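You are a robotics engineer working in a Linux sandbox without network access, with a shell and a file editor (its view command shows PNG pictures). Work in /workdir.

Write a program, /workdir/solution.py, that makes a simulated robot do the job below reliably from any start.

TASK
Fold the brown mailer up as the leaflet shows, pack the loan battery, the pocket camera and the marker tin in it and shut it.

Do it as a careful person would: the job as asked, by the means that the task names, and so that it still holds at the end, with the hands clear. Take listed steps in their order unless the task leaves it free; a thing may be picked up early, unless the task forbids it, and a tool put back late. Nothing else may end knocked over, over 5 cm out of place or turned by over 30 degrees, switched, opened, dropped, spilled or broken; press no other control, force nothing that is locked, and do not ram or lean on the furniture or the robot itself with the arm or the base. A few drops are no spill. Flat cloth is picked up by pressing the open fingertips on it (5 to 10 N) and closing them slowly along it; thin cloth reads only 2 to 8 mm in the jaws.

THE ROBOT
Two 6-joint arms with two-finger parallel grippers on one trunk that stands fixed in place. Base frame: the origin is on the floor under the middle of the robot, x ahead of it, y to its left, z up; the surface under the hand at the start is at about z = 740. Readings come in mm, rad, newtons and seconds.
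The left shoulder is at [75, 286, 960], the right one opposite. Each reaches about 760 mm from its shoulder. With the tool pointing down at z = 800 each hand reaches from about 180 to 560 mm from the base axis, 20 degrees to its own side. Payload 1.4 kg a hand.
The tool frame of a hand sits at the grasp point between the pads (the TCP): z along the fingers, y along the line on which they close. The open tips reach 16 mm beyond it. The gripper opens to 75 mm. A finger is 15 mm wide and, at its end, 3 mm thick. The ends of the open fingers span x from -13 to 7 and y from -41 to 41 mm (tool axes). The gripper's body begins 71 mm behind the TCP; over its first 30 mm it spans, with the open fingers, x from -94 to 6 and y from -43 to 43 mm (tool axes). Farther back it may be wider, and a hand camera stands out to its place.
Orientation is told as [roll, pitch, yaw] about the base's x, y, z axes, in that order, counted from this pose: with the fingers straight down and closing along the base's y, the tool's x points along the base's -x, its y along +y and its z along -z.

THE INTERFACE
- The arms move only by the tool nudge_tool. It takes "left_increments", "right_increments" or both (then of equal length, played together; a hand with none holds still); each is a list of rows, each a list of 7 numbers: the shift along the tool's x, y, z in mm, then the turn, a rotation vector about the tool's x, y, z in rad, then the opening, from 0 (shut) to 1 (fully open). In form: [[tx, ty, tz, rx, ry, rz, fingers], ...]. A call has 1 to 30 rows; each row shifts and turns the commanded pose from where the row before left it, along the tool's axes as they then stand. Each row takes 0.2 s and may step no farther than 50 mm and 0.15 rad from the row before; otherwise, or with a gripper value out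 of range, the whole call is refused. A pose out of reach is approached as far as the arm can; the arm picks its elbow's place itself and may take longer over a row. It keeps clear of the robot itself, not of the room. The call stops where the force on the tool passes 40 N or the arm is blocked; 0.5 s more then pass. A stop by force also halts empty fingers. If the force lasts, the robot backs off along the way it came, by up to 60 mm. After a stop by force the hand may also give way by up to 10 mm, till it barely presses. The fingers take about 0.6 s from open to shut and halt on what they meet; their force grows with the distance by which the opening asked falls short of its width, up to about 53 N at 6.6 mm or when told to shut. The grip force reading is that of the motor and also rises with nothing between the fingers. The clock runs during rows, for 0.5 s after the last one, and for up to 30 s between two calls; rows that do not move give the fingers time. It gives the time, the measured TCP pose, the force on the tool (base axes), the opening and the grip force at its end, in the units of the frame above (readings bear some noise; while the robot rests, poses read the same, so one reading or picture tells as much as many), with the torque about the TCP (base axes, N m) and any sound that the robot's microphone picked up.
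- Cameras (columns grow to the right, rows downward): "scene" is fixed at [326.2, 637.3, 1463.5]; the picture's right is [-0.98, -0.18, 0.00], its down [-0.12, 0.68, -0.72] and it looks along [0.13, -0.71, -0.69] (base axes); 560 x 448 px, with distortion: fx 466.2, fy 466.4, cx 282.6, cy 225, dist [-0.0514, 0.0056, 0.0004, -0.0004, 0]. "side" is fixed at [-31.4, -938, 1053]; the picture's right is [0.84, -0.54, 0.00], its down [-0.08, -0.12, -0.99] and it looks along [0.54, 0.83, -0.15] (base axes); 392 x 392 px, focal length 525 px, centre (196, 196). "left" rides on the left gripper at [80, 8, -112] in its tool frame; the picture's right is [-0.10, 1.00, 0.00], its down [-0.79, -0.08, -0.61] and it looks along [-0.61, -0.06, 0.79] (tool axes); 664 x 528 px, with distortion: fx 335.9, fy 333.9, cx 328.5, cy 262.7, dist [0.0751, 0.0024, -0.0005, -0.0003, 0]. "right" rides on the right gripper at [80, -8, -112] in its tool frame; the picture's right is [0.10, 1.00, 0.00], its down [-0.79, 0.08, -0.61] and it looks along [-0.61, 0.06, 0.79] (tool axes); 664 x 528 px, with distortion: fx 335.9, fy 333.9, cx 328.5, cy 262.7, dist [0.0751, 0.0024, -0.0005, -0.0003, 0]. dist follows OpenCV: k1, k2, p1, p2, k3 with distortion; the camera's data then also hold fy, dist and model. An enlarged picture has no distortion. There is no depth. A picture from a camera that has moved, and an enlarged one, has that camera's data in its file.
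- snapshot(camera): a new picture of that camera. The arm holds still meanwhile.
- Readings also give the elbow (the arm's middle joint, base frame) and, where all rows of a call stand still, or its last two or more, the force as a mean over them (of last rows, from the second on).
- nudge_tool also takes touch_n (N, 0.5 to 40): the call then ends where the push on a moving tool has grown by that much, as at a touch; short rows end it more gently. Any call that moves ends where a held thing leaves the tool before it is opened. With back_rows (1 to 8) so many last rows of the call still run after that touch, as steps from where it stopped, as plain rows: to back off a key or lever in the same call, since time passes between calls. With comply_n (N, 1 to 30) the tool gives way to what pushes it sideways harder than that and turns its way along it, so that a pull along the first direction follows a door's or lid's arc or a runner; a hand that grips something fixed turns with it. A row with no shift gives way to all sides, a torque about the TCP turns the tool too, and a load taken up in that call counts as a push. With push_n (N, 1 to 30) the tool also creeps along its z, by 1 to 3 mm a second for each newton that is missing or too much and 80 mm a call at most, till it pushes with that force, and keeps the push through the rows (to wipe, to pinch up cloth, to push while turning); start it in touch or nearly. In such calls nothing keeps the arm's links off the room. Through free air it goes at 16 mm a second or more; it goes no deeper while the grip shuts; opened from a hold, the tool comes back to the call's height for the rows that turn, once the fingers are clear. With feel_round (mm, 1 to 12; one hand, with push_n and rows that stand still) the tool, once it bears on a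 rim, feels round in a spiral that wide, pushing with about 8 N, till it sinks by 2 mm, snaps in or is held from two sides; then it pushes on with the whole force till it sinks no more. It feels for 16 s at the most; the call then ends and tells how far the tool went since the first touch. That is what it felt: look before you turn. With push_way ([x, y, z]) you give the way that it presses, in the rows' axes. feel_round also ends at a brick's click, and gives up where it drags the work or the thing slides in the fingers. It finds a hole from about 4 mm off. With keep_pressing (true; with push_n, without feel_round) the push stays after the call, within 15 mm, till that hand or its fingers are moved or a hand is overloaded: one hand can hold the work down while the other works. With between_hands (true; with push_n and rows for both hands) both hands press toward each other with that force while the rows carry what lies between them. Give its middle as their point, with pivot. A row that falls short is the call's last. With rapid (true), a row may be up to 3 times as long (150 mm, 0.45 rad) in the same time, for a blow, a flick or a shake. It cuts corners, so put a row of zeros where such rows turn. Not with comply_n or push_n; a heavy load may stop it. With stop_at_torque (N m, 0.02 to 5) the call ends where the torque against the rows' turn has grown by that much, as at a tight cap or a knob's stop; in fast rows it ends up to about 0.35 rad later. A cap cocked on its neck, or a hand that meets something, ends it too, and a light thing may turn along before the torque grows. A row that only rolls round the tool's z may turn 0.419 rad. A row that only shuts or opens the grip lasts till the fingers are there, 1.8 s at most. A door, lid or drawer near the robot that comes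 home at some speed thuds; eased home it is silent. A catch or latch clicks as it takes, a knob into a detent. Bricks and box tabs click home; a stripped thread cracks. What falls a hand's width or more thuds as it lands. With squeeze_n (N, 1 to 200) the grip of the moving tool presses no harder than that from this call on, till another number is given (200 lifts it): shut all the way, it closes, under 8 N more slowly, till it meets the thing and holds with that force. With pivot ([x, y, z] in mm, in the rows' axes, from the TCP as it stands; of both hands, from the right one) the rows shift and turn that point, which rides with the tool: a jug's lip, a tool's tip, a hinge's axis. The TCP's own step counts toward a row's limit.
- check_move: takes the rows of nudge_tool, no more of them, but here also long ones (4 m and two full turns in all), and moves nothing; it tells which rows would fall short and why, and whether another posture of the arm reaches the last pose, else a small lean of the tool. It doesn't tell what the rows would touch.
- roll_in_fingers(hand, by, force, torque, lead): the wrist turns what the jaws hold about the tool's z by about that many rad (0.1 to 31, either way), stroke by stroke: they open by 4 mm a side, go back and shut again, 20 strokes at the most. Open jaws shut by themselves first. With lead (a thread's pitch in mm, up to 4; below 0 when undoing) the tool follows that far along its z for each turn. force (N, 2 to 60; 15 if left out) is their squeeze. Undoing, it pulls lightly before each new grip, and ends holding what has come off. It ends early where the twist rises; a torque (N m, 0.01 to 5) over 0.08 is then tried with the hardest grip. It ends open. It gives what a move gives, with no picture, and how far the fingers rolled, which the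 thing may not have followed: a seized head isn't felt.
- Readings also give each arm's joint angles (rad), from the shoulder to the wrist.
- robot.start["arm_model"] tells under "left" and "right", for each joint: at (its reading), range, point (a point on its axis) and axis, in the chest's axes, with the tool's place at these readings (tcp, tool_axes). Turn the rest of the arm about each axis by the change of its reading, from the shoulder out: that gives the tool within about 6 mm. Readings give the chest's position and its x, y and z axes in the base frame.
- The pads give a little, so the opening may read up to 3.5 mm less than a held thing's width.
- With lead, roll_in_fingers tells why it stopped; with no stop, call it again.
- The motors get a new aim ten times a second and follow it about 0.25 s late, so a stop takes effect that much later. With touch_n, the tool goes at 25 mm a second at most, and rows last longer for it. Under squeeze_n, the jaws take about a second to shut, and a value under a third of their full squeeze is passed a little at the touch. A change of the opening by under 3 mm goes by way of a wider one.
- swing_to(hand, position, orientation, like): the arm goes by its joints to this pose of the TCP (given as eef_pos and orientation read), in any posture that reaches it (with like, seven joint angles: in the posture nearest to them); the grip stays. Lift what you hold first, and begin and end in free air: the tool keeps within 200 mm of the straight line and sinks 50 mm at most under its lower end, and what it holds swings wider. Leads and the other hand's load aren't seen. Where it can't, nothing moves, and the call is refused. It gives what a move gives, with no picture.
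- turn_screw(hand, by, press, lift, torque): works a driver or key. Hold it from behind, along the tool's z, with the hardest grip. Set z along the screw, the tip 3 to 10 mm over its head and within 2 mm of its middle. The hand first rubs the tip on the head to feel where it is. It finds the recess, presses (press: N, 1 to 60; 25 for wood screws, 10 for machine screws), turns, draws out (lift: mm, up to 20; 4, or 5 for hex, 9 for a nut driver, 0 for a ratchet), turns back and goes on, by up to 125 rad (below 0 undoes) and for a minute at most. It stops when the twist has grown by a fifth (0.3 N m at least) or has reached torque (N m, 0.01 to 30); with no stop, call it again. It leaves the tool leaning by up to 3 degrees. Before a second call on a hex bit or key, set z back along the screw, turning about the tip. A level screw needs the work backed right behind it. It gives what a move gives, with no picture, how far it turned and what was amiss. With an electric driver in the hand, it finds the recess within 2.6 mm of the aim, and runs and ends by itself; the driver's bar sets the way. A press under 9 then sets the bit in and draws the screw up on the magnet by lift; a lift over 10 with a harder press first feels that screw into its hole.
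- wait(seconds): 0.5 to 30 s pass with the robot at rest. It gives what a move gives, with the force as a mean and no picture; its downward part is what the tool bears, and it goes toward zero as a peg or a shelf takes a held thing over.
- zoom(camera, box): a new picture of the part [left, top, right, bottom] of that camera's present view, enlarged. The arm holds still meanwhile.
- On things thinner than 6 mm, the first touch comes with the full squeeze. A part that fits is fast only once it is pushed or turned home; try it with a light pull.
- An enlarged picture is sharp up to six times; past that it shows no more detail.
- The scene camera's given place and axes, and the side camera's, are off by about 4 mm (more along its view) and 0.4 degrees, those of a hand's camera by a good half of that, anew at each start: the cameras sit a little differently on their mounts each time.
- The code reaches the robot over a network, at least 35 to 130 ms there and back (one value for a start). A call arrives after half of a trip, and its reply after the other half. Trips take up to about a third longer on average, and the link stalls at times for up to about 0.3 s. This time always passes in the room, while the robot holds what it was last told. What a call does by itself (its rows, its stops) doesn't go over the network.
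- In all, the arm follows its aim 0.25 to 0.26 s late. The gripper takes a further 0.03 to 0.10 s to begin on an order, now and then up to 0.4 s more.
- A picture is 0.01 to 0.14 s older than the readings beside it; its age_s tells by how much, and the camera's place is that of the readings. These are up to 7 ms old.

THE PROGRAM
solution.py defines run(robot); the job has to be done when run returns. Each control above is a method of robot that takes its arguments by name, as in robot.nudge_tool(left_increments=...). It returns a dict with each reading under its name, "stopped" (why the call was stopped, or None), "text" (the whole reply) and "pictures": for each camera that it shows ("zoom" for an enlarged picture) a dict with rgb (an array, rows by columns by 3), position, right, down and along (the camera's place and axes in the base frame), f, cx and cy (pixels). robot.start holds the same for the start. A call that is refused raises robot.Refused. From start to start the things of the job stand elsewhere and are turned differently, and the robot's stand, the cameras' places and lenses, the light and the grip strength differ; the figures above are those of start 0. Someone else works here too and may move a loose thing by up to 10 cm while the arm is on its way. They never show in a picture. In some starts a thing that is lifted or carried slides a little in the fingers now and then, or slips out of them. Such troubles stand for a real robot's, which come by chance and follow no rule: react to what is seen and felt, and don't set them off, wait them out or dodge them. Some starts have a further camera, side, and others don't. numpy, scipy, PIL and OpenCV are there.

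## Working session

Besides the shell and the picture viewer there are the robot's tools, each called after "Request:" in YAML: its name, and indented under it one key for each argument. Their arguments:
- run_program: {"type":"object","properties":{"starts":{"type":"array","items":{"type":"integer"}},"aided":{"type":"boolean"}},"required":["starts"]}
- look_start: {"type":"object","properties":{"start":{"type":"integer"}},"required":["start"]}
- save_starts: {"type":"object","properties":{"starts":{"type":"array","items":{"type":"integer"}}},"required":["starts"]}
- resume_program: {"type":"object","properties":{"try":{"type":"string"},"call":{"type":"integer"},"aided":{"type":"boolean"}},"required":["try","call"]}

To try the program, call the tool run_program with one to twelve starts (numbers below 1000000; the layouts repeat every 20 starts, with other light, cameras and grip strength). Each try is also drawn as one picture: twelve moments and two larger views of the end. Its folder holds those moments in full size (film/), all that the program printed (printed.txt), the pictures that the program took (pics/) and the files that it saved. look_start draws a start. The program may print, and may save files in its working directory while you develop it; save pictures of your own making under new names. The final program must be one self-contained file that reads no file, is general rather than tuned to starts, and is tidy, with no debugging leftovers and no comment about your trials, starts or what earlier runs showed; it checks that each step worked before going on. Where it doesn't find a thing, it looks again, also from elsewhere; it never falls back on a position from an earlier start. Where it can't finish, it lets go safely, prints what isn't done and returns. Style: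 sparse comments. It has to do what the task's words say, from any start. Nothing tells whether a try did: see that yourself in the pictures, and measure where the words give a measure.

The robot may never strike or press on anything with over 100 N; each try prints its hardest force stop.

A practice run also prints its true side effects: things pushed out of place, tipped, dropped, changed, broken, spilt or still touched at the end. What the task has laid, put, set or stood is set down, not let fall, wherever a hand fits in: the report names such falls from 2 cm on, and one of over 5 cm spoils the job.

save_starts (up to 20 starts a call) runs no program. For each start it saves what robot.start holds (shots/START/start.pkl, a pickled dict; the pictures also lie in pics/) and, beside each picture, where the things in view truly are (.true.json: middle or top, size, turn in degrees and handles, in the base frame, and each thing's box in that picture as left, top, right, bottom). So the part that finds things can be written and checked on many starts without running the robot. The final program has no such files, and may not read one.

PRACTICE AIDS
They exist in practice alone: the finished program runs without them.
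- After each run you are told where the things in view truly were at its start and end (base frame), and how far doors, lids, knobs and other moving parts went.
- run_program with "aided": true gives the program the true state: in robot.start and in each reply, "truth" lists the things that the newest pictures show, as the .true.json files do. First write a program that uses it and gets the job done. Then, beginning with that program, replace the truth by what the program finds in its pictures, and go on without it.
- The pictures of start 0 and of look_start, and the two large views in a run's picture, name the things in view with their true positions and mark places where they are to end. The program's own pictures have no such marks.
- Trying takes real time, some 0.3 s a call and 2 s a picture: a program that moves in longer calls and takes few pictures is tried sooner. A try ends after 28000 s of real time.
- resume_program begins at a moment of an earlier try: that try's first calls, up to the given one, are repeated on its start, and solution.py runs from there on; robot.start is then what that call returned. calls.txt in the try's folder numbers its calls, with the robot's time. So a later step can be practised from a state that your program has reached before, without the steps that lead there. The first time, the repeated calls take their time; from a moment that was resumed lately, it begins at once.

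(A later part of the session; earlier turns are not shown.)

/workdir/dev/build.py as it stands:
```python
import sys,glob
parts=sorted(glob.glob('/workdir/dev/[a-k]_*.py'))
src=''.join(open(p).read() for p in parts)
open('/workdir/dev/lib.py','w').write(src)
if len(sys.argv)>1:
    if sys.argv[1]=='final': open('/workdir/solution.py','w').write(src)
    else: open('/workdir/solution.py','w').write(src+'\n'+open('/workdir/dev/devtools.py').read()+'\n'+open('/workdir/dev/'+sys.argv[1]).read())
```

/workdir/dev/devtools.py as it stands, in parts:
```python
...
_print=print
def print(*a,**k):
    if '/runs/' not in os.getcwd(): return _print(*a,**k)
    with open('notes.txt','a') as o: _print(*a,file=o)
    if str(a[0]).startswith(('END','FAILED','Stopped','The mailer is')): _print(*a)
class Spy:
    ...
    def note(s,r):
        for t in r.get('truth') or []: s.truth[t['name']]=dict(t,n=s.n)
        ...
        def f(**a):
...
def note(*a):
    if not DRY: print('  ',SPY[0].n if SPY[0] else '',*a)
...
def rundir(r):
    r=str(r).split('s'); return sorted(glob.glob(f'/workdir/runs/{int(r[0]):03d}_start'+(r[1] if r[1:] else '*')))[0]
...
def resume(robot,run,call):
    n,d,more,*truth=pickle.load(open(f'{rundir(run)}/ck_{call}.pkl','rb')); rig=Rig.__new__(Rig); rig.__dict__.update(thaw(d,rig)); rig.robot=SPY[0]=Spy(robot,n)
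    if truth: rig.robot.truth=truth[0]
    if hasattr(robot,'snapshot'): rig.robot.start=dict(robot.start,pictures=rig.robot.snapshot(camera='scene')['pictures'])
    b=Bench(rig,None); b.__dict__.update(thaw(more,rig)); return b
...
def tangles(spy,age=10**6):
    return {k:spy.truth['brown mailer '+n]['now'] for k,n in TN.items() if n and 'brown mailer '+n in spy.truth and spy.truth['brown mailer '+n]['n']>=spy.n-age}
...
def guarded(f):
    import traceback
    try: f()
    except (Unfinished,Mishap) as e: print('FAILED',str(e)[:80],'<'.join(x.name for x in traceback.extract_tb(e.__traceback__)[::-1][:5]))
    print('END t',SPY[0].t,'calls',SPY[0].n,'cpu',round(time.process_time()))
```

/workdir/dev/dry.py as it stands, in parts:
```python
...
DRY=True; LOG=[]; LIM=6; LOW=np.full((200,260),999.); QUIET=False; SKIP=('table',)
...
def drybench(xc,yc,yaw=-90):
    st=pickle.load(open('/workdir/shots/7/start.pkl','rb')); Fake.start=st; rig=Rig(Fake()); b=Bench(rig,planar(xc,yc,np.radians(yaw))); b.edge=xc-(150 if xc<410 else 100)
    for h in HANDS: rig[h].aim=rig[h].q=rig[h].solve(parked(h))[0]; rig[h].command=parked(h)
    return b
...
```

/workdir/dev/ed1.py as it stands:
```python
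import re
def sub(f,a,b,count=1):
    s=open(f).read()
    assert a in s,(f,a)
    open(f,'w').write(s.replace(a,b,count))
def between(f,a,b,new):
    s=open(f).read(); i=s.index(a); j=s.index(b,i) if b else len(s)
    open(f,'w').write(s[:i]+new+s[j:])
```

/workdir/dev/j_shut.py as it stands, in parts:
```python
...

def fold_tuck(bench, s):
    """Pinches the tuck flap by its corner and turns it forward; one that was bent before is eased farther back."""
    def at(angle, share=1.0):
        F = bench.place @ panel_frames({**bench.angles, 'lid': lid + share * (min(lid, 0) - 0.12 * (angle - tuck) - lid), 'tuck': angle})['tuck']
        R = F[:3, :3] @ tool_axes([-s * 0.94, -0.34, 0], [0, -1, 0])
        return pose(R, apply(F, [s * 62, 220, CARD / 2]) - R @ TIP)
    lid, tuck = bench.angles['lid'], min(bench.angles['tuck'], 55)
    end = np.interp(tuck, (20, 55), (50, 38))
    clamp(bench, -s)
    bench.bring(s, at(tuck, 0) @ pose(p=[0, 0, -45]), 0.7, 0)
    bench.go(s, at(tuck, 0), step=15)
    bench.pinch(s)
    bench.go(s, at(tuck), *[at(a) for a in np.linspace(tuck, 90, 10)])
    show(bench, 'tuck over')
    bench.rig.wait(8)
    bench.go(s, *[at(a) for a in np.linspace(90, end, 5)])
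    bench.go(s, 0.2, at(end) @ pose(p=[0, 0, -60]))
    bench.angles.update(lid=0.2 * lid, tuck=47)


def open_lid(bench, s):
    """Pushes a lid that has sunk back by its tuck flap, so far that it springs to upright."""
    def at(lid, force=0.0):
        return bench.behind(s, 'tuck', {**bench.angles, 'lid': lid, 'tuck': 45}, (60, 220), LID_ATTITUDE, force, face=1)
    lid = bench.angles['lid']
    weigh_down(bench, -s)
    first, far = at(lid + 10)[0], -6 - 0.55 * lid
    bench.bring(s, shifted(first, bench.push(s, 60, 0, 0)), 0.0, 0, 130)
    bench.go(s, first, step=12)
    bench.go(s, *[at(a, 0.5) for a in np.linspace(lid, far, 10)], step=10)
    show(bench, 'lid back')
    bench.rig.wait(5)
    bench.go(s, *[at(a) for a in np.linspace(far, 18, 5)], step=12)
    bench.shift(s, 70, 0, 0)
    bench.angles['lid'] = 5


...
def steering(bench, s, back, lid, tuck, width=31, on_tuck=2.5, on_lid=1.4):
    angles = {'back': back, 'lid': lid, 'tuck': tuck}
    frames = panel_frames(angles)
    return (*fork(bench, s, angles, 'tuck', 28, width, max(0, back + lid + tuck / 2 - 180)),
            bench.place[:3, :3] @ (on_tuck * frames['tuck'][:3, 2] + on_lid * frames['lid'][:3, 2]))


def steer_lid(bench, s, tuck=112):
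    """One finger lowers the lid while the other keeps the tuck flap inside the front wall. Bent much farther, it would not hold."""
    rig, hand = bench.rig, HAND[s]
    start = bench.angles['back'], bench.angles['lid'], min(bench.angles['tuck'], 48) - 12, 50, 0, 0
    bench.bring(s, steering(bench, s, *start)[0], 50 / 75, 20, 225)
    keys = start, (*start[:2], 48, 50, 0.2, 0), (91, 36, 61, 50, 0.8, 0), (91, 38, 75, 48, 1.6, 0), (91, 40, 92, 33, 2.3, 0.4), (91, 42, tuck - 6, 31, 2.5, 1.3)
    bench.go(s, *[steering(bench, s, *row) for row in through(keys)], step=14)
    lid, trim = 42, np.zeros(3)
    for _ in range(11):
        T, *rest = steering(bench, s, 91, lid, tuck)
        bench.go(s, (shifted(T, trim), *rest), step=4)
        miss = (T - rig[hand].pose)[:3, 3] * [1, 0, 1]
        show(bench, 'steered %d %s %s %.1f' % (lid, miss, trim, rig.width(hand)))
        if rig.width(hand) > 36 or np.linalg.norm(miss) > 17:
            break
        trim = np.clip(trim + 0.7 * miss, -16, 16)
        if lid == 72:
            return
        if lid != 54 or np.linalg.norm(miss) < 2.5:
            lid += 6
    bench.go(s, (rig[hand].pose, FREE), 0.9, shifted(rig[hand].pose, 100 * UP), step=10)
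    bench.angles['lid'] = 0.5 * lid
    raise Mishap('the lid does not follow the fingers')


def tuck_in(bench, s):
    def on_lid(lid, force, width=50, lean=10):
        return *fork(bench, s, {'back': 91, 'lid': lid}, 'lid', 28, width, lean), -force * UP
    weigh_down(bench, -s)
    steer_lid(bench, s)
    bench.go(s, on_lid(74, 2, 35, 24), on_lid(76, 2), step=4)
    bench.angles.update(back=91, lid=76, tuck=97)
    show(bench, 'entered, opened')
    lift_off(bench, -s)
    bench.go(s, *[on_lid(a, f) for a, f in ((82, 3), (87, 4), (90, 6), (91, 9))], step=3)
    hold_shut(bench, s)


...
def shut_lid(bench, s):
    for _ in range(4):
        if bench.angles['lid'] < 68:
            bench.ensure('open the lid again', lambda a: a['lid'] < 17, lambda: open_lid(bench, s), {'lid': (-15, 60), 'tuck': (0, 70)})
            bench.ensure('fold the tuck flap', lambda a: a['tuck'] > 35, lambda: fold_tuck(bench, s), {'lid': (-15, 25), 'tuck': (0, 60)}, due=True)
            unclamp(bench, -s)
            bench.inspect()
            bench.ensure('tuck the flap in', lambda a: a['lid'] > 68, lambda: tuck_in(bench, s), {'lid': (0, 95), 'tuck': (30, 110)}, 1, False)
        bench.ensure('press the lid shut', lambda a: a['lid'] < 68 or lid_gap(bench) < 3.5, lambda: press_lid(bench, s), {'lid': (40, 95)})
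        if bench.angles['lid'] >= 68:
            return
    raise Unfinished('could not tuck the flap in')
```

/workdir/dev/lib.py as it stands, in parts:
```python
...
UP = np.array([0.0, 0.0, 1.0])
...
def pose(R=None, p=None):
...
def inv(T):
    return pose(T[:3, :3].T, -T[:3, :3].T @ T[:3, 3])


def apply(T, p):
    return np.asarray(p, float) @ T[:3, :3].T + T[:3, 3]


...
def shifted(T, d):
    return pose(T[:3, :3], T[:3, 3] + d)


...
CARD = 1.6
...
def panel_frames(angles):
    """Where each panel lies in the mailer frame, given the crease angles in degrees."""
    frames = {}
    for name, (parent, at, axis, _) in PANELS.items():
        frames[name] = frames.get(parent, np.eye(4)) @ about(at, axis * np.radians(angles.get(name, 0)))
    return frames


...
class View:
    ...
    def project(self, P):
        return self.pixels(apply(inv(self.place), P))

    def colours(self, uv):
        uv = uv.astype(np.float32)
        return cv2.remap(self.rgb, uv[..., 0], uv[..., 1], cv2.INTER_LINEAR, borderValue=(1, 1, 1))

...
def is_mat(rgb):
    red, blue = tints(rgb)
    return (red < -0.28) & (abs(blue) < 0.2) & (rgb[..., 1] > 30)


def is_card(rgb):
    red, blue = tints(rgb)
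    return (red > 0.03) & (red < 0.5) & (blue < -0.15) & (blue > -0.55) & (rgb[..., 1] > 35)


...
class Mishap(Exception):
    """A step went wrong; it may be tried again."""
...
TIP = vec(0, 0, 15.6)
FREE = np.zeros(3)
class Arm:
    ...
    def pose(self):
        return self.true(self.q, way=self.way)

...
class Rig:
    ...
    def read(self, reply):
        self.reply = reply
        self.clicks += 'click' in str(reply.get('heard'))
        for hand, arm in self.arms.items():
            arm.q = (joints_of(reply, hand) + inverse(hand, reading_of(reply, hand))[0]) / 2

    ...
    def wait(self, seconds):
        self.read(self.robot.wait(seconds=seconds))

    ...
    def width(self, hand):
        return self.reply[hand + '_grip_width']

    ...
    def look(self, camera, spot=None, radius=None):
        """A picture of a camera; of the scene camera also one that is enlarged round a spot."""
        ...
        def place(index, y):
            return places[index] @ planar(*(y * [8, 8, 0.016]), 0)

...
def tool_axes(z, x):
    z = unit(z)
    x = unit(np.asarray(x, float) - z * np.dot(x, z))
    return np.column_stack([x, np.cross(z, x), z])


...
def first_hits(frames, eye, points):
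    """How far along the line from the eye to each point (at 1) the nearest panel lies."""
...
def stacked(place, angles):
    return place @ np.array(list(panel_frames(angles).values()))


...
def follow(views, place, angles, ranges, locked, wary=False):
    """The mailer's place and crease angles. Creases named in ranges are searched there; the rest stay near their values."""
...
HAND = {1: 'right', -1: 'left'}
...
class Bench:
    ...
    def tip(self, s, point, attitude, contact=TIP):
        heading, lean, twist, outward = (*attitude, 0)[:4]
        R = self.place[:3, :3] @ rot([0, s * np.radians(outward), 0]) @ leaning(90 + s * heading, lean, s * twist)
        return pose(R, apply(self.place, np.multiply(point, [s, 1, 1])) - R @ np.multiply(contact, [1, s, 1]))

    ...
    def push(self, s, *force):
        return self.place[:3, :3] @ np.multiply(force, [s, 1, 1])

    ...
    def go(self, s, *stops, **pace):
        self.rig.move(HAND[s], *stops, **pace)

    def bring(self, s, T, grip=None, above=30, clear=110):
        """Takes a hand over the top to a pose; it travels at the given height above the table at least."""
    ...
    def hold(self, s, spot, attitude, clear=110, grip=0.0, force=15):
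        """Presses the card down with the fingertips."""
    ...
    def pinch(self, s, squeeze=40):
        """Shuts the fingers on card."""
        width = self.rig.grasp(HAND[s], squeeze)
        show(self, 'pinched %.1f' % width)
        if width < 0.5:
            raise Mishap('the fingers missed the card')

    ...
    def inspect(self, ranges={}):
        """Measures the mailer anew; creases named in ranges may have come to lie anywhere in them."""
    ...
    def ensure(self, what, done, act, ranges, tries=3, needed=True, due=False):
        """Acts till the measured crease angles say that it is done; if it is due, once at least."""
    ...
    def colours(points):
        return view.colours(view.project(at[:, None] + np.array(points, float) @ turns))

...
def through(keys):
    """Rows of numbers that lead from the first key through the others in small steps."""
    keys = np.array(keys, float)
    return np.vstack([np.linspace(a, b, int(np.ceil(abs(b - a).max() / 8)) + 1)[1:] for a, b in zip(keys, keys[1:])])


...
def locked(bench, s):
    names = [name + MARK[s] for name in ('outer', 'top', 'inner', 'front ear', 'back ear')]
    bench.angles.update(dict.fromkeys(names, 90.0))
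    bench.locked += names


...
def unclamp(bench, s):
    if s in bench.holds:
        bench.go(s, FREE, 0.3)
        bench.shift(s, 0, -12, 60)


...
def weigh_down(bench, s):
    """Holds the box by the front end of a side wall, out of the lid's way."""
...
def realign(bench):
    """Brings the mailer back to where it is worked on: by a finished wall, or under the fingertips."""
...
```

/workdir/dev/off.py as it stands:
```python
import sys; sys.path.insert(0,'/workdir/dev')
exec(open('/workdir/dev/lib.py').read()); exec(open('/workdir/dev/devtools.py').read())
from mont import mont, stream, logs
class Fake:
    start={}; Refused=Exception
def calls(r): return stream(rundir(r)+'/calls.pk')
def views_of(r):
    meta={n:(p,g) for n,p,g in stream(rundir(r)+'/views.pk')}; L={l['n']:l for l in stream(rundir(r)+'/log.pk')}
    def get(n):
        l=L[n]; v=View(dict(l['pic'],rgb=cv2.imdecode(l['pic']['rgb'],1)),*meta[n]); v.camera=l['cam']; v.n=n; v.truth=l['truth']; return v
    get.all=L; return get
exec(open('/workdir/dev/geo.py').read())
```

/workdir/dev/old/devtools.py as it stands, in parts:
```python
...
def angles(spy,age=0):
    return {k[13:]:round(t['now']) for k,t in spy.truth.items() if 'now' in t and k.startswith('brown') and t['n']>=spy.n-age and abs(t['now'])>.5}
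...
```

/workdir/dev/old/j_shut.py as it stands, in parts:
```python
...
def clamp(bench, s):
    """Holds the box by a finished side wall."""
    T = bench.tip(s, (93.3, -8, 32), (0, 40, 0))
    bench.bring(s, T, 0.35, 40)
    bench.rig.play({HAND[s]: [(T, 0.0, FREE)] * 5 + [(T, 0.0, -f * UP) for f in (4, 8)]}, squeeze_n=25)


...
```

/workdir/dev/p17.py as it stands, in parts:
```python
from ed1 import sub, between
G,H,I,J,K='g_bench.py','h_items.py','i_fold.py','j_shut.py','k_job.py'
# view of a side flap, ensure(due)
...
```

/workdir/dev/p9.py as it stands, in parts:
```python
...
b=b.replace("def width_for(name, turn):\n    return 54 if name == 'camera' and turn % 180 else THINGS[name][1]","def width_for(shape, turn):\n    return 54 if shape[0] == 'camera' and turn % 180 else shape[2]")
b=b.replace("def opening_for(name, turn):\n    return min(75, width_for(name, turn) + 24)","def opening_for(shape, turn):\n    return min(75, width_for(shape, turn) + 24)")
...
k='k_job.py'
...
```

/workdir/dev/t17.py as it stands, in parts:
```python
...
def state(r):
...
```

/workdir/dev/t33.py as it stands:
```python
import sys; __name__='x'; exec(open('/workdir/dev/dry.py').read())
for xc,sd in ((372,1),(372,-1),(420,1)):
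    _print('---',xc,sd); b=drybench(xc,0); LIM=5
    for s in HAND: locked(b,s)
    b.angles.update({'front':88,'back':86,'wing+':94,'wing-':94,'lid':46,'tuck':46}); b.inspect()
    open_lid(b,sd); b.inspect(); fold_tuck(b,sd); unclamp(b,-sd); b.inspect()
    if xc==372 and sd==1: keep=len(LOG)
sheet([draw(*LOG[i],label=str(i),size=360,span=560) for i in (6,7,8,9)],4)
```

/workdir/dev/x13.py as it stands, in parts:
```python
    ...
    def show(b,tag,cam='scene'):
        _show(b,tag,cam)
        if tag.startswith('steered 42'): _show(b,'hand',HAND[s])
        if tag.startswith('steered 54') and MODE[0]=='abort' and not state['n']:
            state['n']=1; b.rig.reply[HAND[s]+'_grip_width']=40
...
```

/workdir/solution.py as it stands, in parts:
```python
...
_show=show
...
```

View /workdir/pics/m.png

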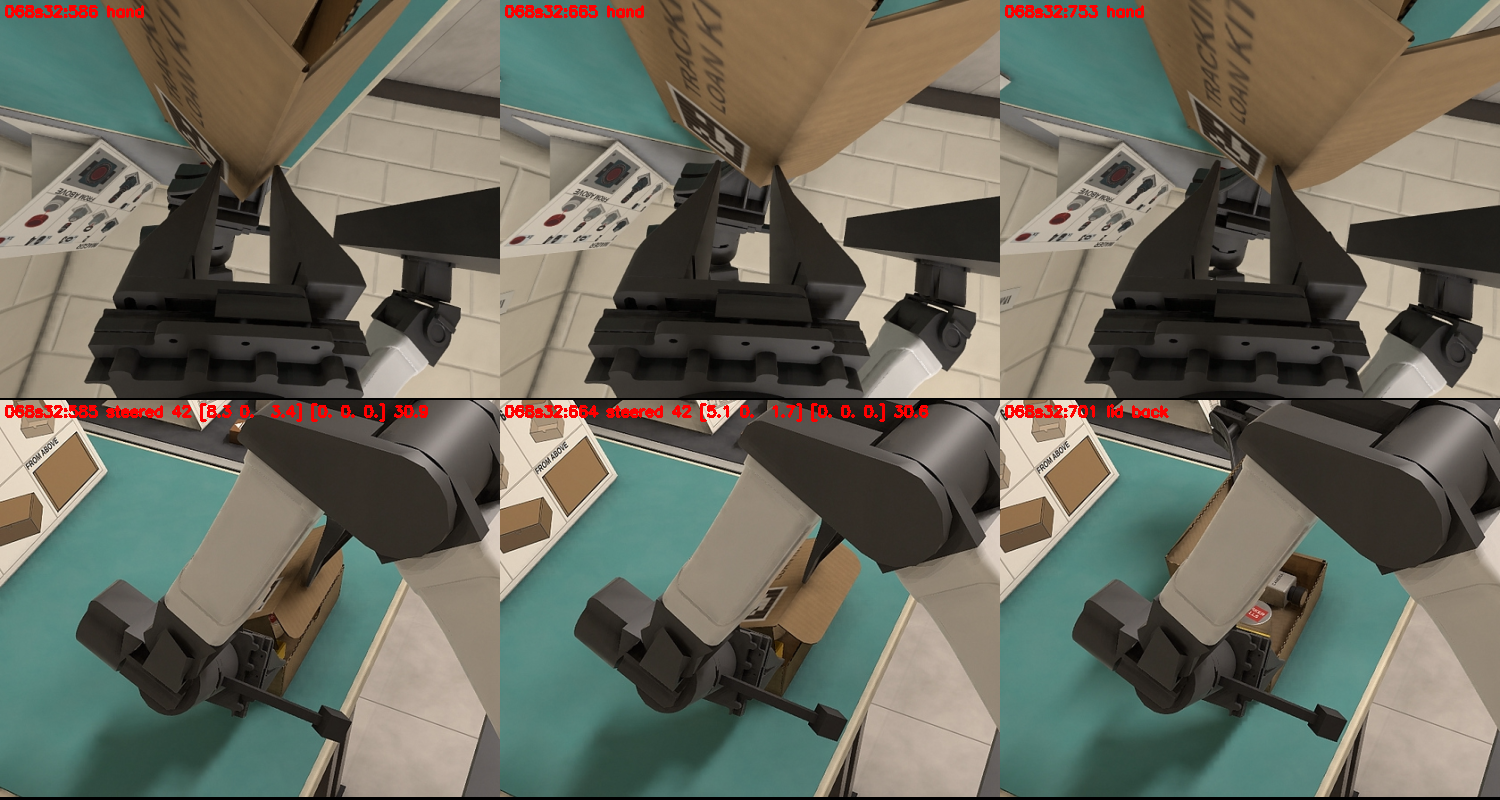

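```bash
cd /workdir/dev; cat > p19.py <<'EOF'
from ed1 import sub, between
J='j_shut.py'
between(J,"def fold_tuck(","def open_lid(",'''def fold_tuck(bench, s):
    """Pinches the tuck flap by its corner and turns it forward; the lid is leant back, so that the wrist can follow."""
    def at(lid, tuck, push):
        F = bench.place @ panel_frames({**bench.angles, 'lid': lid, 'tuck': tuck})['tuck']
        R = F[:3, :3] @ tool_axes([-s * 0.94, -0.34, 0], [0, -1, 0])
        return pose(R, apply(F, [s * 70, 224, CARD / 2]) - R @ TIP), bench.push(s, 0, push, 0)
    start, most, end = (bench.angles['lid'], min(bench.angles['tuck'], 58), 0), (-24, 107, 1.0), (-6, 62, 0)
    clamp(bench, -s)
    bench.bring(s, at(*start)[0] @ pose(p=[0, 0, -45]), 0.7, 0)
    bench.go(s, at(*start), step=15)
    bench.pinch(s)
    bench.go(s, *[at(*row) for row in through((start, most))])
    show(bench, 'tuck over')
    bench.rig.wait(8)
    bench.go(s, *[at(*row) for row in through((most, end))])
    bench.go(s, 0.2, at(*end)[0] @ pose(p=[0, 0, -60]))
    bench.angles.update(lid=-5, tuck=58)


''')
between(J,"def steer_lid(","def tuck_in(",'''def lid_profile(bench, s):
    """The angles of lid and tuck flap, from their outline in the picture of the hand that steers them."""
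    view = bench.rig.look(HAND[s])
    points = apply(view.place, [(x, y, 100) for x in range(-60, 90, 3) for y in range(-72, 0, 3)])
    rgb = view.colours(view.project(points[None]))[0]
    votes = np.where(is_card(rgb), 1, -1.0 * (is_mat(rgb) | (rgb.max(1) > 110)))

    def fit(angles):
        frames = stacked(bench.place, {**bench.angles, 'back': 91, 'lid': angles[0], 'tuck': angles[1]})
        return votes @ np.isfinite(first_hits(frames, view.place[:3, 3], points))
    lid, tuck = max(itertools.product(range(10, 81, 6), range(40, 131, 10)), key=fit)
    return max(itertools.product(range(lid - 6, lid + 7, 2), range(tuck - 12, tuck + 13, 3)), key=fit)


def steer_lid(bench, s, tuck=112):
    """One finger lowers the lid while the other keeps the tuck flap inside the front wall. Bent much farther, it would not hold."""
    rig, hand = bench.rig, HAND[s]
    start = bench.angles['back'], bench.angles['lid'], 44, 50, 0, 0
    bench.bring(s, steering(bench, s, *start)[0], 50 / 75, 20, 225)
    keys = start, (*start[:2], 59, 50, 0.2, 0), (91, 38, 71, 50, 0.7, 0), (91, 41, 82, 44, 1.3, 0), (91, 42, 95, 33, 2.0, 0.4), (91, 42, tuck - 6, 31, 2.5, 1.0)
    bench.go(s, *[steering(bench, s, *row) for row in through(keys)], step=14)
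    lid, trim = 42, np.zeros(3)
    for _ in range(11):
        T, *rest = steering(bench, s, 91, lid, tuck)
        bench.go(s, (shifted(T, trim), *rest), step=4)
        miss = (T - rig[hand].pose)[:3, 3] * [1, 0, 1]
        show(bench, 'steered %d %s %s %.1f %s' % (lid, miss, trim, rig.width(hand), lid_profile(bench, s)))
        if rig.width(hand) > 36 or np.linalg.norm(miss) > 17 or lid == 48 and lid_profile(bench, s)[1] < 85:
            break
        trim = np.clip(trim + 0.7 * miss, -16, 16)
        if lid == 72:
            return
        if lid != 54 or np.linalg.norm(miss) < 2.5:
            lid += 6
    bench.go(s, (rig[hand].pose, FREE), 0.9, shifted(rig[hand].pose, 100 * UP), step=10)
    bench.angles['lid'] = 0.5 * lid
    raise Mishap('the lid does not follow the fingers')


''')
sub(J,"'lid': lid, 'tuck': 45}, (60, 220)","'lid': lid, 'tuck': 52}, (60, 220)")
sub(J,"{'lid': (-15, 25), 'tuck': (0, 60)}, due=True)","{'lid': (-20, 25), 'tuck': (0, 70)}, due=True)")
EOF
python3 p19.py; python3 build.py; python3 t33.py | grep -v "l:front=3\|r:front=3"; cat > t34.py <<'EOF'
import sys; __name__='x'; exec(open('/workdir/dev/off.py').read()); DRY=True
g=views_of('68s32'); cks=sorted(int(f.split('_')[-1][:-4]) for f in glob.glob(rundir('68s32')+'/ck_*.pkl'))
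for n in (586,665,753,843):
    c=[k for k in cks if k<n]; b=resume(Fake(),'68s32',c[-1]) if c else resume(Fake(),'67s32',576)
    v=g(n); b.rig.look=lambda h:v; t0=time.time()
    _print(n,lid_profile(b,1),[(t['name'][13:],t['now']) for t in g.all[n-1]['truth'] if t['name'][13:] in('lid','tuck flap')],round(time.time()-t0,2))
EOF
python3 t34.py
```

```text
--- 372 1
11 bring<clamp<fold_tuck 18 l:shelf=5(cam@16)
18 fold_tuck 8 r:reach=-1(@7)
24 bring<watch<inspect 13 l:shelf=0(cam@0)
--- 372 -1
36 bring<clamp<fold_tuck 18 r:shelf=5(cam@16)
43 fold_tuck 8 l:reach=-1(@7)
48 bring<watch<inspect 13 r:shelf=0(cam@0)
--- 420 1
586 (64, 84) [('tuck flap', 92.0), ('lid', 51.8)] 0.1
665 (64, 53) [('tuck flap', 54.8), ('lid', 64.0)] 0.1
753 (62, 50) [('lid', 61.3), ('tuck flap', 53.2)] 0.1
843 (68, 49) [('tuck flap', 53.8), ('lid', 65.2)] 0.1
```

```bash
cd /workdir/dev; python3 - <<'EOF'
from ed1 import sub
sub('j_shut.py',"lid == 48 and lid_profile(bench, s)[1] < 85","lid == 48 and sum(lid_profile(bench, s)) < 138")
EOF
cat > x13.py <<'EOF'
FAULTS=[(0,0,1),(7,0,1),(-7,0,1),(0,0,0)]
_steer=steer_lid; _show=show
def run(robot):
    b=resume(robot,'67s32',576); s=-b.lead; state={'n':-1}
    global show,steer_lid
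    def show(b,tag,cam='scene'):
        _show(b,tag,cam)
        if tag.startswith('steered 54') and FAULTS[state['n']][2]: b.rig.reply[HAND[s]+'_grip_width']=40
    def steer_lid(b,s):
        state['n']+=1; f=FAULTS[state['n']]; keep=b.place; note('FAULT',f); b.place=shifted(keep,[f[0],0,f[1]])
        try: _steer(b,s)
        finally: b.place=keep
    guarded(lambda:shut_lid(b,s))
EOF
python3 build.py x13.py
```

```text
(no output)
```

Request:
resume_program:
  try: "067_start32"
  call: 576
  aided: true

```text
start 32: the program ran to its end; ended at 1374 s after 154 calls; force stops 0; side effects: none; picture: runs/069_start32/film.png
truly, at the start (base frame, mm): brown mailer middle [433.0, -34.0, 741.0], turned -125.0 degrees; loan battery middle [438.0, 325.0, 753.0], turned -45.0 degrees; brown mailer inside top [436.0, -36.0, 742.0], turned -125.0 degrees; pocket camera middle [564.0, -205.0, 756.0], turned -114.0 degrees; marker tin middle [681.0, -236.0, 752.0], turned 157.0 degrees; brown mailer front wall middle [369.0, 10.0, 741.0], turned to -0.0 degrees (shut 90.0, open 0.0); brown mailer left front ear middle [436.0, 104.0, 741.0], turned to -0.0 degrees (shut 90.0, open 0.0); brown mailer left outer wall middle [502.0, 67.0, 741.0], turned to -0.0 degrees (shut 90.0, open 0.0); marker block middle [409.0, -495.0, 752.0], turned 82.0 degrees; brown mailer right front ear middle [305.0, -86.0, 741.0], turned to 0.0 degrees (shut 90.0, open 0.0); brown mailer left wall top middle [518.0, 90.0, 741.0], turned to -0.0 degrees (shut 90.0, open 0.0); brown mailer left inner wall middle [534.0, 113.0, 741.0], turned to -0.0 degrees (shut 90.0, open 0.0); marker block middle [409.0, -595.0, 752.0], turned 6.0 degrees; brown mailer right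 outer wall middle [363.0, -134.0, 741.0], turned to 0.0 degrees (shut 90.0, open 0.0); marker block middle [464.0, -395.0, 752.0], turned 96.0 degrees; brown mailer left back ear middle [560.0, 19.0, 741.0], turned to 0.0 degrees (shut 90.0, open 0.0)
truly, at the end (base frame, mm): brown mailer middle [410.0, 8.0, 741.0], turned -93.0 degrees; loan battery middle [417.0, 61.0, 755.0], turned 175.0 degrees; brown mailer inside top [414.0, 8.0, 742.0], turned -93.0 degrees; pocket camera middle [398.0, -58.0, 756.0], turned -99.0 degrees; marker tin middle [417.0, 4.0, 754.0], turned 162.0 degrees; brown mailer right lid wing middle [434.0, -79.0, 843.0], turned to 92.9 degrees (shut 90.0, open 0.0); brown mailer left lid wing middle [443.0, 93.0, 843.0], turned to 93.2 degrees (shut 90.0, open 0.0); brown mailer tuck flap middle [433.0, 7.0, 902.0], turned to 63.1 degrees (shut 90.0, open 0.0); brown mailer right wall top middle [405.0, -85.0, 793.0], turned to 91.2 degrees (shut 90.0, open 0.0); brown mailer left wall top middle [415.0, 102.0, 793.0], turned to 90.0 degrees (shut 90.0, open 0.0); brown mailer right front ear middle [376.0, -84.0, 766.0], turned to 89.4 degrees (shut 90.0, open 0.0); brown mailer left front ear middle [385.0, 103.0, 766.0], turned to 89.4 degrees (shut 90.0, open 0.0); brown mailer right outer wall middle [405.0, -88.0, 767.0], turned to 89.5 degrees (shut 90.0, open 0.0); brown mailer right inner wall middle [406.0, -82.0, 768.0], turned to 88.0 degrees (shut 90.0, open 0.0); brown mailer left inner wall middle [415.0, 99.0, 768.0], turned to 89.2 degrees (shut 90.0, open 0.0); brown mailer left outer wall middle [415.0, 104.0, 767.0], turned to 89.5 degrees (shut 90.0, open 0.0)
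truly, parts that move: brown mailer front wall turns from 90 (shut) to 0 (open) degrees: -0 at the start, -0 to 88.4 on the way, 87.9 at the end; brown mailer left front ear turns from 90 (shut) to 0 (open) degrees: -0 at the start, -0 to 90 on the way, 89.4 at the end; brown mailer left outer wall turns from 90 (shut) to 0 (open) degrees: -0 at the start, -0 to 90.5 on the way, 89.5 at the end; brown mailer right front ear turns from 90 (shut) to 0 (open) degrees: 0 at the start, 0 to 89.4 on the way, 89.4 at the end; brown mailer left wall top turns from 90 (shut) to 0 (open) degrees: -0 at the start, -0 to 91.1 on the way, 90 at the end; brown mailer left inner wall turns from 90 (shut) to 0 (open) degrees: -0 at the start, -0 to 90.6 on the way, 89.2 at the end; brown mailer right outer wall turns from 90 (shut) to 0 (open) degrees: 0 at the start, 0 to 89.5 on the way, 89.5 at the end; brown mailer left back ear turns from 90 (shut) to 0 (open) degrees: 0 at the start, 0 to 90 on the way, 89.5 at the end
FAILED could not tuck the flap in shut_lid<<lambda><guarded
END t 1373.6 calls 730 cpu 5
```

```bash
cd /workdir/dev; grep -v "support\|settle\|corner" ../runs/069_start32/notes.txt | cut -c1-150 | sed -E 's/ tilt 0//; s/ +/ /g; s/0\.[0-9]s t=[0-9]+//' | head -120
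```

```text
 577 STEP fold the tuck flap
 585 pinched 1.2: F=88 B=84 tuck=47 w+=93 fe-=90 be-=90 o-=90 t-=90 i-=91 w-=93 | -0,1,1
 587 tuck over: lid=-22 tuck=103 t+=92 | -1,2,1
 593 SEE lid=-6 | moved -1,2,1 | err -1.1,-2.8,-0.2  
 599 SEE tuck=61 fe+=89 o+=89 i+=87 | moved 1,3,0 | err -0.9,-1.0,-0.2  
 599 STEP tuck the flap in
 602 FAULT (0, 0, 1)
 608 steered 42 [-25. -0. -28.9] [0. 0. 0.] 46.6 (10, 97): B=92 lid=8 tuck=103 i-=89 | -0,-1,-1
While trying to tuck the flap in: the lid does not follow the fingers
 615 SEE lid=1 tuck=61 | moved -0,-1,-1 | err 0.1,-0.0,0.1 tuck:-7  TRACKBAD
 615 STEP fold the tuck flap
 623 pinched 0.9: tuck=55 | -0,0,-0
 625 tuck over: lid=-13 tuck=104 | -0,0,-0
 631 SEE B=84 lid=2 | moved -0,0,-0 | err 0.3,-0.8,-0.0  
 637 SEE tuck=60 | moved -0,1,0 | err -0.6,-0.7,-0.0  
 637 STEP tuck the flap in
 640 FAULT (7, 0, 1)
 646 steered 42 [-23.5 -0. -28. ] [0. 0. 0.] 46.7 (12, 90): B=92 lid=5 tuck=97 | 1,-7,0
While trying to tuck the flap in: the lid does not follow the fingers
 653 SEE lid=2 tuck=61 | moved 1,-0,0 | err -1.0,-0.6,-0.5 tuck:-19  TRACKBAD
 653 STEP fold the tuck flap
 661 pinched 0.9: lid=-0 tuck=45 | -0,1,1
 663 tuck over: lid=-13 tuck=103 | -0,1,1
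 669 SEE B=84 lid=2 | moved -0,1,1 | err -0.4,-2.4,-0.7  
 675 SEE tuck=60 | moved 0,2,1 | err -0.6,-0.8,-0.6  
 675 STEP tuck the flap in
 678 FAULT (-7, 0, 1)
 684 steered 42 [-24.4 -0. -30.3] [0. 0. 0.] 46.8 (10, 93): B=92 lid=12 tuck=92 | -0,7,-0
While trying to tuck the flap in: the lid does not follow the fingers
 691 SEE lid=3 tuck=61 | moved -0,-0,-0 | err -0.3,-0.8,-0.3  
 691 STEP fold the tuck flap
 699 pinched 0.8: tuck=58 | 0,1,0
 701 tuck over: lid=-13 tuck=104 | 0,1,0
 707 SEE B=84 lid=2 | moved 0,1,0 | err -0.6,-1.9,-0.4  
 713 SEE tuck=60 | moved 1,2,0 | err -0.2,-0.7,-0.5  
 713 STEP tuck the flap in
 716 FAULT (0, 0, 0)
 722 steered 42 [-23.6 -0. -27.3] [0. 0. 0.] 45.7 (12, 100): B=92 lid=9 tuck=108 | -1,-1,-1
While trying to tuck the flap in: the lid does not follow the fingers
 730 SEE lid=2 tuck=63 | moved -1,-1,-1 | err -0.4,-0.4,-0.5  
FAILED could not tuck the flap in shut_lid<<lambda><guarded
END t 1373.6 calls 730 cpu 5
```

```bash
cd /workdir/dev; cat > x14.py <<'EOF'
PATH=((0,0,62,50,0.3,0),(0.5,4,74,50,0.9,0),(1,14,80,50,1.3,0),(1,26,85,48,1.5,0),(1,36,91,38,1.9,0.2),(1,40,99,32,2.3,0.7),(1,42,108,31,2.5,1.2))
def where(b,s,tag):
    rig=b.rig; spy=rig.robot; pr=lid_profile(b,s); a=tangles(spy); w=rig.width(HAND[s])
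    F=b.place@panel_frames({**b.angles,**{k:a[k] for k in('back','lid','tuck')}})['tuck']
    tips=[apply(inv(F)@rig[HAND[s]].pose,[6,y*w/2,15.6]) for y in(1,-1)]; tip=max(tips,key=lambda p:p[1])
    miss=(rig[HAND[s]].target-rig[HAND[s]].pose)[:3,3]
    print(f"  {spy.n} {tag}: B={a['back']:.0f} lid={a['lid']:.0f} tuck={a['tuck']:.0f} along={tip[1]-202.2:.0f} off={-tip[2]:.1f} miss={miss[[0,2]]} w={w:.0f} prof={pr}")
def trial(b,s,path,fault,steps):
    rig=b.rig; hand=HAND[s]; keep=b.place; off=np.array([fault[0],0,fault[1]]); note('TRIAL',fault,b.angles['back'],b.angles['lid'])
    weigh_down(b,-s); B,L=b.angles['back'],b.angles['lid']
    def st(*row):
        T,*r=steering(b,s,*row); return (shifted(T,off),*r)
    keys=[(B,L,44,50,0,0)]+[(B+(91-B)*k[0],max(k[1],L+k[1]/2) if k[1] else L,*k[2:]) for k in path]
    b.bring(s,st(*keys[0])[0],50/75,20,225)
    for i,j in zip([0]+steps,steps):
        b.go(s,*[st(*row) for row in through(keys[i:j+1])],step=14); where(b,s,'key %d %d'%keys[j][1:3])
    b.go(s,(rig[hand].pose,FREE),0.9,shifted(rig[hand].pose,100*UP),step=10); b.angles['lid']=20
    b.inspect({'lid':(0,60)})
def ready(b,s):
    b.ensure('open the lid again', lambda a: a['lid'] < 17, lambda: open_lid(b, s), {'lid': (-15, 60), 'tuck': (0, 70)})
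    b.ensure('fold the tuck flap', lambda a: a['tuck'] > 35, lambda: fold_tuck(b, s), {'lid': (-20, 25), 'tuck': (0, 70)}, due=True)
    unclamp(b,-s); b.inspect(); realign(b)
def run(robot):
    b=resume(robot,'67s32',576); s=-b.lead
    def job():
        for fault,steps in (((0,0),[1,2,3,4,5,6,7]),((0,0),[2,4,7])):
            ready(b,s); trial(b,s,PATH,fault,steps)
    guarded(job)
EOF
python3 build.py x14.py
```

```text
(no output)
```

Request:
resume_program:
  try: "067_start32"
  call: 576
  aided: true

```text
start 32: the program ran to its end; ended at 1252 s after 93 calls; force stops 0; side effects: kit box left roll is still touched; picture: runs/070_start32/film.png
truly, at the start (base frame, mm): brown mailer middle [433.0, -34.0, 741.0], turned -125.0 degrees; loan battery middle [438.0, 325.0, 753.0], turned -45.0 degrees; brown mailer inside top [436.0, -36.0, 742.0], turned -125.0 degrees; pocket camera middle [564.0, -205.0, 756.0], turned -114.0 degrees; marker tin middle [681.0, -236.0, 752.0], turned 157.0 degrees; brown mailer front wall middle [369.0, 10.0, 741.0], turned to -0.0 degrees (shut 90.0, open 0.0); brown mailer left front ear middle [436.0, 104.0, 741.0], turned to -0.0 degrees (shut 90.0, open 0.0); brown mailer left outer wall middle [502.0, 67.0, 741.0], turned to -0.0 degrees (shut 90.0, open 0.0); marker block middle [409.0, -495.0, 752.0], turned 82.0 degrees; brown mailer right front ear middle [305.0, -86.0, 741.0], turned to 0.0 degrees (shut 90.0, open 0.0); brown mailer left wall top middle [518.0, 90.0, 741.0], turned to -0.0 degrees (shut 90.0, open 0.0); brown mailer left inner wall middle [534.0, 113.0, 741.0], turned to -0.0 degrees (shut 90.0, open 0.0); marker block middle [409.0, -595.0, 752.0], turned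 6.0 degrees; brown mailer right outer wall middle [363.0, -134.0, 741.0], turned to 0.0 degrees (shut 90.0, open 0.0); marker block middle [464.0, -395.0, 752.0], turned 96.0 degrees; brown mailer left back ear middle [560.0, 19.0, 741.0], turned to 0.0 degrees (shut 90.0, open 0.0)
truly, at the end (base frame, mm): brown mailer middle [416.0, 5.0, 741.0], turned -89.0 degrees; loan battery middle [420.0, 58.0, 755.0], turned 179.0 degrees; brown mailer inside top [420.0, 5.0, 742.0], turned -89.0 degrees; pocket camera middle [408.0, -62.0, 756.0], turned -95.0 degrees; marker tin middle [423.0, 1.0, 754.0], turned 166.0 degrees; brown mailer left front ear middle [385.0, 98.0, 766.0], turned to 89.4 degrees (shut 90.0, open 0.0); brown mailer left wall top middle [415.0, 99.0, 793.0], turned to 89.5 degrees (shut 90.0, open 0.0); brown mailer left outer wall middle [415.0, 101.0, 767.0], turned to 89.6 degrees (shut 90.0, open 0.0); brown mailer left inner wall middle [415.0, 96.0, 768.0], turned to 89.7 degrees (shut 90.0, open 0.0); brown mailer left lid wing middle [430.0, 92.0, 835.0], turned to 93.3 degrees (shut 90.0, open 0.0); brown mailer front wall middle [365.0, 4.0, 767.0], turned to 88.0 degrees (shut 90.0, open 0.0); brown mailer lid middle [450.0, 6.0, 840.0], turned to 17.8 degrees (shut 90.0, open 0.0); brown mailer right lid wing middle [433.0, -81.0, 835.0], turned to 91.4 degrees (shut 90.0, open 0.0); brown mailer tuck flap middle [410.0, 5.0, 889.0], turned to 65.1 degrees (shut 90.0, open 0.0); brown mailer back wall middle [467.0, 6.0, 767.0], turned to 91.5 degrees (shut 90.0, open 0.0); brown mailer right wall top middle [418.0, -88.0, 793.0], turned to 91.9 degrees (shut 90.0, open 0.0)
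truly, parts that move: brown mailer front wall turns from 90 (shut) to 0 (open) degrees: -0 at the start, -0 to 88.4 on the way, 88 at the end; brown mailer left front ear turns from 90 (shut) to 0 (open) degrees: -0 at the start, -0 to 89.5 on the way, 89.4 at the end; brown mailer left outer wall turns from 90 (shut) to 0 (open) degrees: -0 at the start, -0 to 89.8 on the way, 89.6 at the end; brown mailer right front ear turns from 90 (shut) to 0 (open) degrees: 0 at the start, 0 to 89.4 on the way, 89.4 at the end; brown mailer left wall top turns from 90 (shut) to 0 (open) degrees: -0 at the start, -0 to 90.4 on the way, 89.5 at the end; brown mailer left inner wall turns from 90 (shut) to 0 (open) degrees: -0 at the start, -0 to 90.6 on the way, 89.7 at the end; brown mailer right outer wall turns from 90 (shut) to 0 (open) degrees: 0 at the start, 0 to 89.5 on the way, 89.4 at the end; brown mailer left back ear turns from 90 (shut) to 0 (open) degrees: 0 at the start, 0 to 89.5 on the way, 89.5 at the end
END t 1252.2 calls 669 cpu 4
```

```bash
cd /workdir/dev; grep -v "support\|settle\|corner" ../runs/070_start32/notes.txt | cut -c1-150 | sed -E 's/ tilt 0//; s/ +/ /g; s/0\.[0-9]s t=[0-9]+//' | head -120
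```

```text
 577 STEP fold the tuck flap
 585 pinched 1.0: F=88 B=84 tuck=46 w+=93 fe-=90 be-=90 o-=90 t-=90 i-=91 w-=93 | -0,0,-0
 587 tuck over: lid=-21 tuck=103 t+=92 | -1,2,1
 593 SEE lid=-6 | moved -1,2,1 | err -0.9,-1.6,-0.1  
 599 SEE tuck=60 fe+=89 o+=89 i+=87 | moved 1,2,0 | err -0.8,-0.3,-0.2  
 599 TRIAL (0, 0) 84.48945279628744 -6.461776254644374
 606 key -6 62: B=84 lid=-4 tuck=61 along=25 off=3.0 miss=[-1.7 -0.6] w=50 prof=(4, 77)
 608 key 4 74: B=84 lid=10 tuck=74 along=27 off=2.2 miss=[-0.5 -0.3] w=50 prof=(4, 77)
 610 key 14 80: B=90 lid=15 tuck=81 along=27 off=1.2 miss=[-1.5 -1. ] w=50 prof=(14, 80)
 612 key 26 85: B=92 lid=13 tuck=99 along=47 off=1.5 miss=[-1.8 -0.5] w=48 prof=(14, 97)
 614 key 36 91: B=92 lid=25 tuck=102 along=36 off=1.8 miss=[-8.2 -6.9] w=39 prof=(26, 100)
 616 key 40 99: B=92 lid=33 tuck=106 along=29 off=2.7 miss=[-6.7 -7.6] w=35 prof=(38, 100)
 618 key 42 108: B=92 lid=38 tuck=115 along=29 off=2.5 miss=[-3.2 -4. ] w=31 prof=(38, 110)
 622 SEE B=92 lid=18 tuck=64 | moved 1,-1,0 | err -0.2,-0.8,-0.6  
 622 STEP open the lid again
 626 lid back: lid=-0 tuck=55 be+=89 | 0,2,1
 632 SEE B=84 lid=7 w+=90 | moved -1,2,1 | err 0.2,-1.5,0.3 tuck:+10  TRACKBAD
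 632 STEP fold the tuck flap
 640 pinched 1.0: tuck=58 w+=91 | -0,2,1
 642 tuck over: lid=-19 tuck=103 | -0,3,1
 648 SEE lid=-2 | moved -0,3,1 | err -1.8,-1.5,-0.2 w-:+4  
 654 SEE tuck=60 | moved 2,2,0 | err -0.9,-1.1,-0.3  
 654 TRIAL (0, 0) 83.69169662347741 -1.6338694053016871
 661 key 4 74: B=84 lid=13 tuck=69 along=21 off=1.6 miss=[-0.4 1.3] w=50 prof=(4, 70)
 663 key 26 85: B=92 lid=15 tuck=101 along=46 off=1.2 miss=[-1.3 2.3] w=48 prof=(16, 100)
 665 key 42 108: B=92 lid=38 tuck=115 along=28 off=0.5 miss=[-5.4 -4.1] w=31 prof=(32, 113)
 669 SEE B=92 lid=18 tuck=65 | moved 1,0,0 | err -0.2,-0.3,-0.3  
END t 1252.2 calls 669 cpu 4
```

```bash
cd /workdir/dev; cat > p20.py <<'EOF'
from ed1 import sub, between
J='j_shut.py'
between(J,"    keys = start, (*start[:2], 59","    lid, trim = 42","""    bench.go(s, *[steering(bench, s, *row) for row in through((start, (*start[:2], 62, 50, 0.3, 0), *STEERING))], step=10)
""")
sub(J,"def fold_tuck(","""# Back wall, lid, tuck flap, opening, push on the flap, push on the lid. The fingers close on the fold before the wings meet the walls.
STEERING = ((88, 8, 73, 50, 0.9, 0), (91, 13, 80, 50, 1.3, 0), (91, 14, 92, 48, 1.9, 0), (91, 15, 102, 34, 2.3, 0.1),
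            (91, 18, 106, 30, 2.4, 1.2), (91, 42, 108, 31, 2.5, 1.4))


def fold_tuck(""")
sub(J,"max(0, back + lid + tuck / 2 - 180)","max(-12, back + lid + tuck / 2 - 180)")
sub(J,"[s * 70, 224, CARD / 2]","[s * 68, 224, CARD / 2]")
EOF
python3 p20.py; python3 build.py; cat > t35.py <<'EOF'
import sys; __name__='x'; exec(open('/workdir/dev/dry.py').read())
lid_profile=lambda b,s:(50,110); lid_gap=lambda b:0
for xc,sd in ((380,1),(435,-1)):
    _print('---',xc,sd); b=drybench(xc,0); LIM=3
    for s in HAND: locked(b,s)
    b.angles.update({'front':88,'back':84,'wing+':94,'wing-':94,'lid':-5,'tuck':60}); b.inspect()
    weigh_down(b,-sd); steer_lid(b,sd)
EOF
python3 t35.py | head -20
cat > x13.py <<'EOF'
FAULTS=[(6,0,1),(-6,4,1),(0,0,0),(0,0,0)]
_steer=steer_lid; _show=show
def run(robot):
    b=resume(robot,'67s32',576); s=-b.lead; state={'n':-1}
    global show,steer_lid
    def show(b,tag,cam='scene'):
        if tag.startswith('steered'): print('  ',tag,{k:round(v) for k,v in tangles(b.rig.robot).items() if k in('lid','tuck')})
        elif tag in('pressed','released'): _show(b,tag,cam)
        if tag.startswith('steered 48') and FAULTS[state['n']][2]: b.rig.reply[HAND[s]+'_grip_width']=40
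    def steer_lid(b,s):
        state['n']+=1; f=FAULTS[state['n']]; keep=b.place; note('FAULT',f); b.place=shifted(keep,[f[0],0,f[1]])
        try: _steer(b,s)
        finally: b.place=keep
    guarded(lambda:shut_lid(b,s))
EOF
python3 build.py x13.py
```

```text
--- 380 1
7 steer_lid 22 r:tuck=-1(finger@14)
--- 435 -1
19 bring<steer_lid 15 l:reach=-5(@14)
20 bring<steer_lid 3 l:reach=-5(@0)
21 steer_lid 24 l:reach=-5(@6) l:tuck=-1(finger@16)
```

Request:
resume_program:
  try: "067_start32"
  call: 576
  aided: true

```text
start 32: the program ran to its end; ended at 1463 s after 187 calls; force stops 0; side effects: none; picture: runs/071_start32/film.png
truly, at the start (base frame, mm): brown mailer middle [433.0, -34.0, 741.0], turned -125.0 degrees; loan battery middle [438.0, 325.0, 753.0], turned -45.0 degrees; brown mailer inside top [436.0, -36.0, 742.0], turned -125.0 degrees; pocket camera middle [564.0, -205.0, 756.0], turned -114.0 degrees; marker tin middle [681.0, -236.0, 752.0], turned 157.0 degrees; brown mailer front wall middle [369.0, 10.0, 741.0], turned to -0.0 degrees (shut 90.0, open 0.0); brown mailer left front ear middle [436.0, 104.0, 741.0], turned to -0.0 degrees (shut 90.0, open 0.0); brown mailer left outer wall middle [502.0, 67.0, 741.0], turned to -0.0 degrees (shut 90.0, open 0.0); marker block middle [409.0, -495.0, 752.0], turned 82.0 degrees; brown mailer right front ear middle [305.0, -86.0, 741.0], turned to 0.0 degrees (shut 90.0, open 0.0); brown mailer left wall top middle [518.0, 90.0, 741.0], turned to -0.0 degrees (shut 90.0, open 0.0); brown mailer left inner wall middle [534.0, 113.0, 741.0], turned to -0.0 degrees (shut 90.0, open 0.0); marker block middle [409.0, -595.0, 752.0], turned 6.0 degrees; brown mailer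 right outer wall middle [363.0, -134.0, 741.0], turned to 0.0 degrees (shut 90.0, open 0.0); marker block middle [464.0, -395.0, 752.0], turned 96.0 degrees; brown mailer left back ear middle [560.0, 19.0, 741.0], turned to 0.0 degrees (shut 90.0, open 0.0)
truly, at the end (base frame, mm): brown mailer middle [422.0, 12.0, 741.0], turned -85.0 degrees; loan battery middle [422.0, 64.0, 755.0], turned -177.0 degrees; brown mailer inside top [426.0, 12.0, 742.0], turned -85.0 degrees; pocket camera middle [418.0, -56.0, 756.0], turned -91.0 degrees; marker tin middle [429.0, 9.0, 754.0], turned 170.0 degrees; brown mailer left lid wing middle [426.0, 99.0, 824.0], turned to 93.1 degrees (shut 90.0, open 0.0); brown mailer tuck flap middle [399.0, 9.0, 873.0], turned to 60.5 degrees (shut 90.0, open 0.0); brown mailer right lid wing middle [442.0, -74.0, 824.0], turned to 92.9 degrees (shut 90.0, open 0.0); brown mailer left wall top middle [414.0, 105.0, 793.0], turned to 90.4 degrees (shut 90.0, open 0.0); brown mailer right wall top middle [431.0, -82.0, 793.0], turned to 91.5 degrees (shut 90.0, open 0.0); brown mailer left front ear middle [384.0, 102.0, 766.0], turned to 89.4 degrees (shut 90.0, open 0.0); brown mailer lid middle [450.0, 14.0, 834.0], turned to 40.0 degrees (shut 90.0, open 0.0); brown mailer left outer wall middle [414.0, 107.0, 767.0], turned to 89.4 degrees (shut 90.0, open 0.0); brown mailer left inner wall middle [414.0, 102.0, 768.0], turned to 88.8 degrees (shut 90.0, open 0.0); brown mailer right front ear middle [401.0, -84.0, 766.0], turned to 89.4 degrees (shut 90.0, open 0.0); brown mailer right inner wall middle [431.0, -79.0, 768.0], turned to 87.7 degrees (shut 90.0, open 0.0)
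truly, parts that move: brown mailer front wall turns from 90 (shut) to 0 (open) degrees: -0 at the start, -0 to 88.4 on the way, 87.4 at the end; brown mailer left front ear turns from 90 (shut) to 0 (open) degrees: -0 at the start, -0 to 89.6 on the way, 89.4 at the end; brown mailer left outer wall turns from 90 (shut) to 0 (open) degrees: -0 at the start, -0 to 90.1 on the way, 89.4 at the end; brown mailer right front ear turns from 90 (shut) to 0 (open) degrees: 0 at the start, 0 to 89.4 on the way, 89.4 at the end; brown mailer left wall top turns from 90 (shut) to 0 (open) degrees: -0 at the start, -0 to 90.8 on the way, 90.4 at the end; brown mailer left inner wall turns from 90 (shut) to 0 (open) degrees: -0 at the start, -0 to 90.6 on the way, 88.8 at the end; brown mailer right outer wall turns from 90 (shut) to 0 (open) degrees: 0 at the start, 0 to 89.5 on the way, 89.4 at the end; brown mailer left back ear turns from 90 (shut) to 0 (open) degrees: 0 at the start, 0 to 89.6 on the way, 89.4 at the end
FAILED could not tuck the flap in shut_lid<<lambda><guarded
END t 1462.8 calls 763 cpu 6
```

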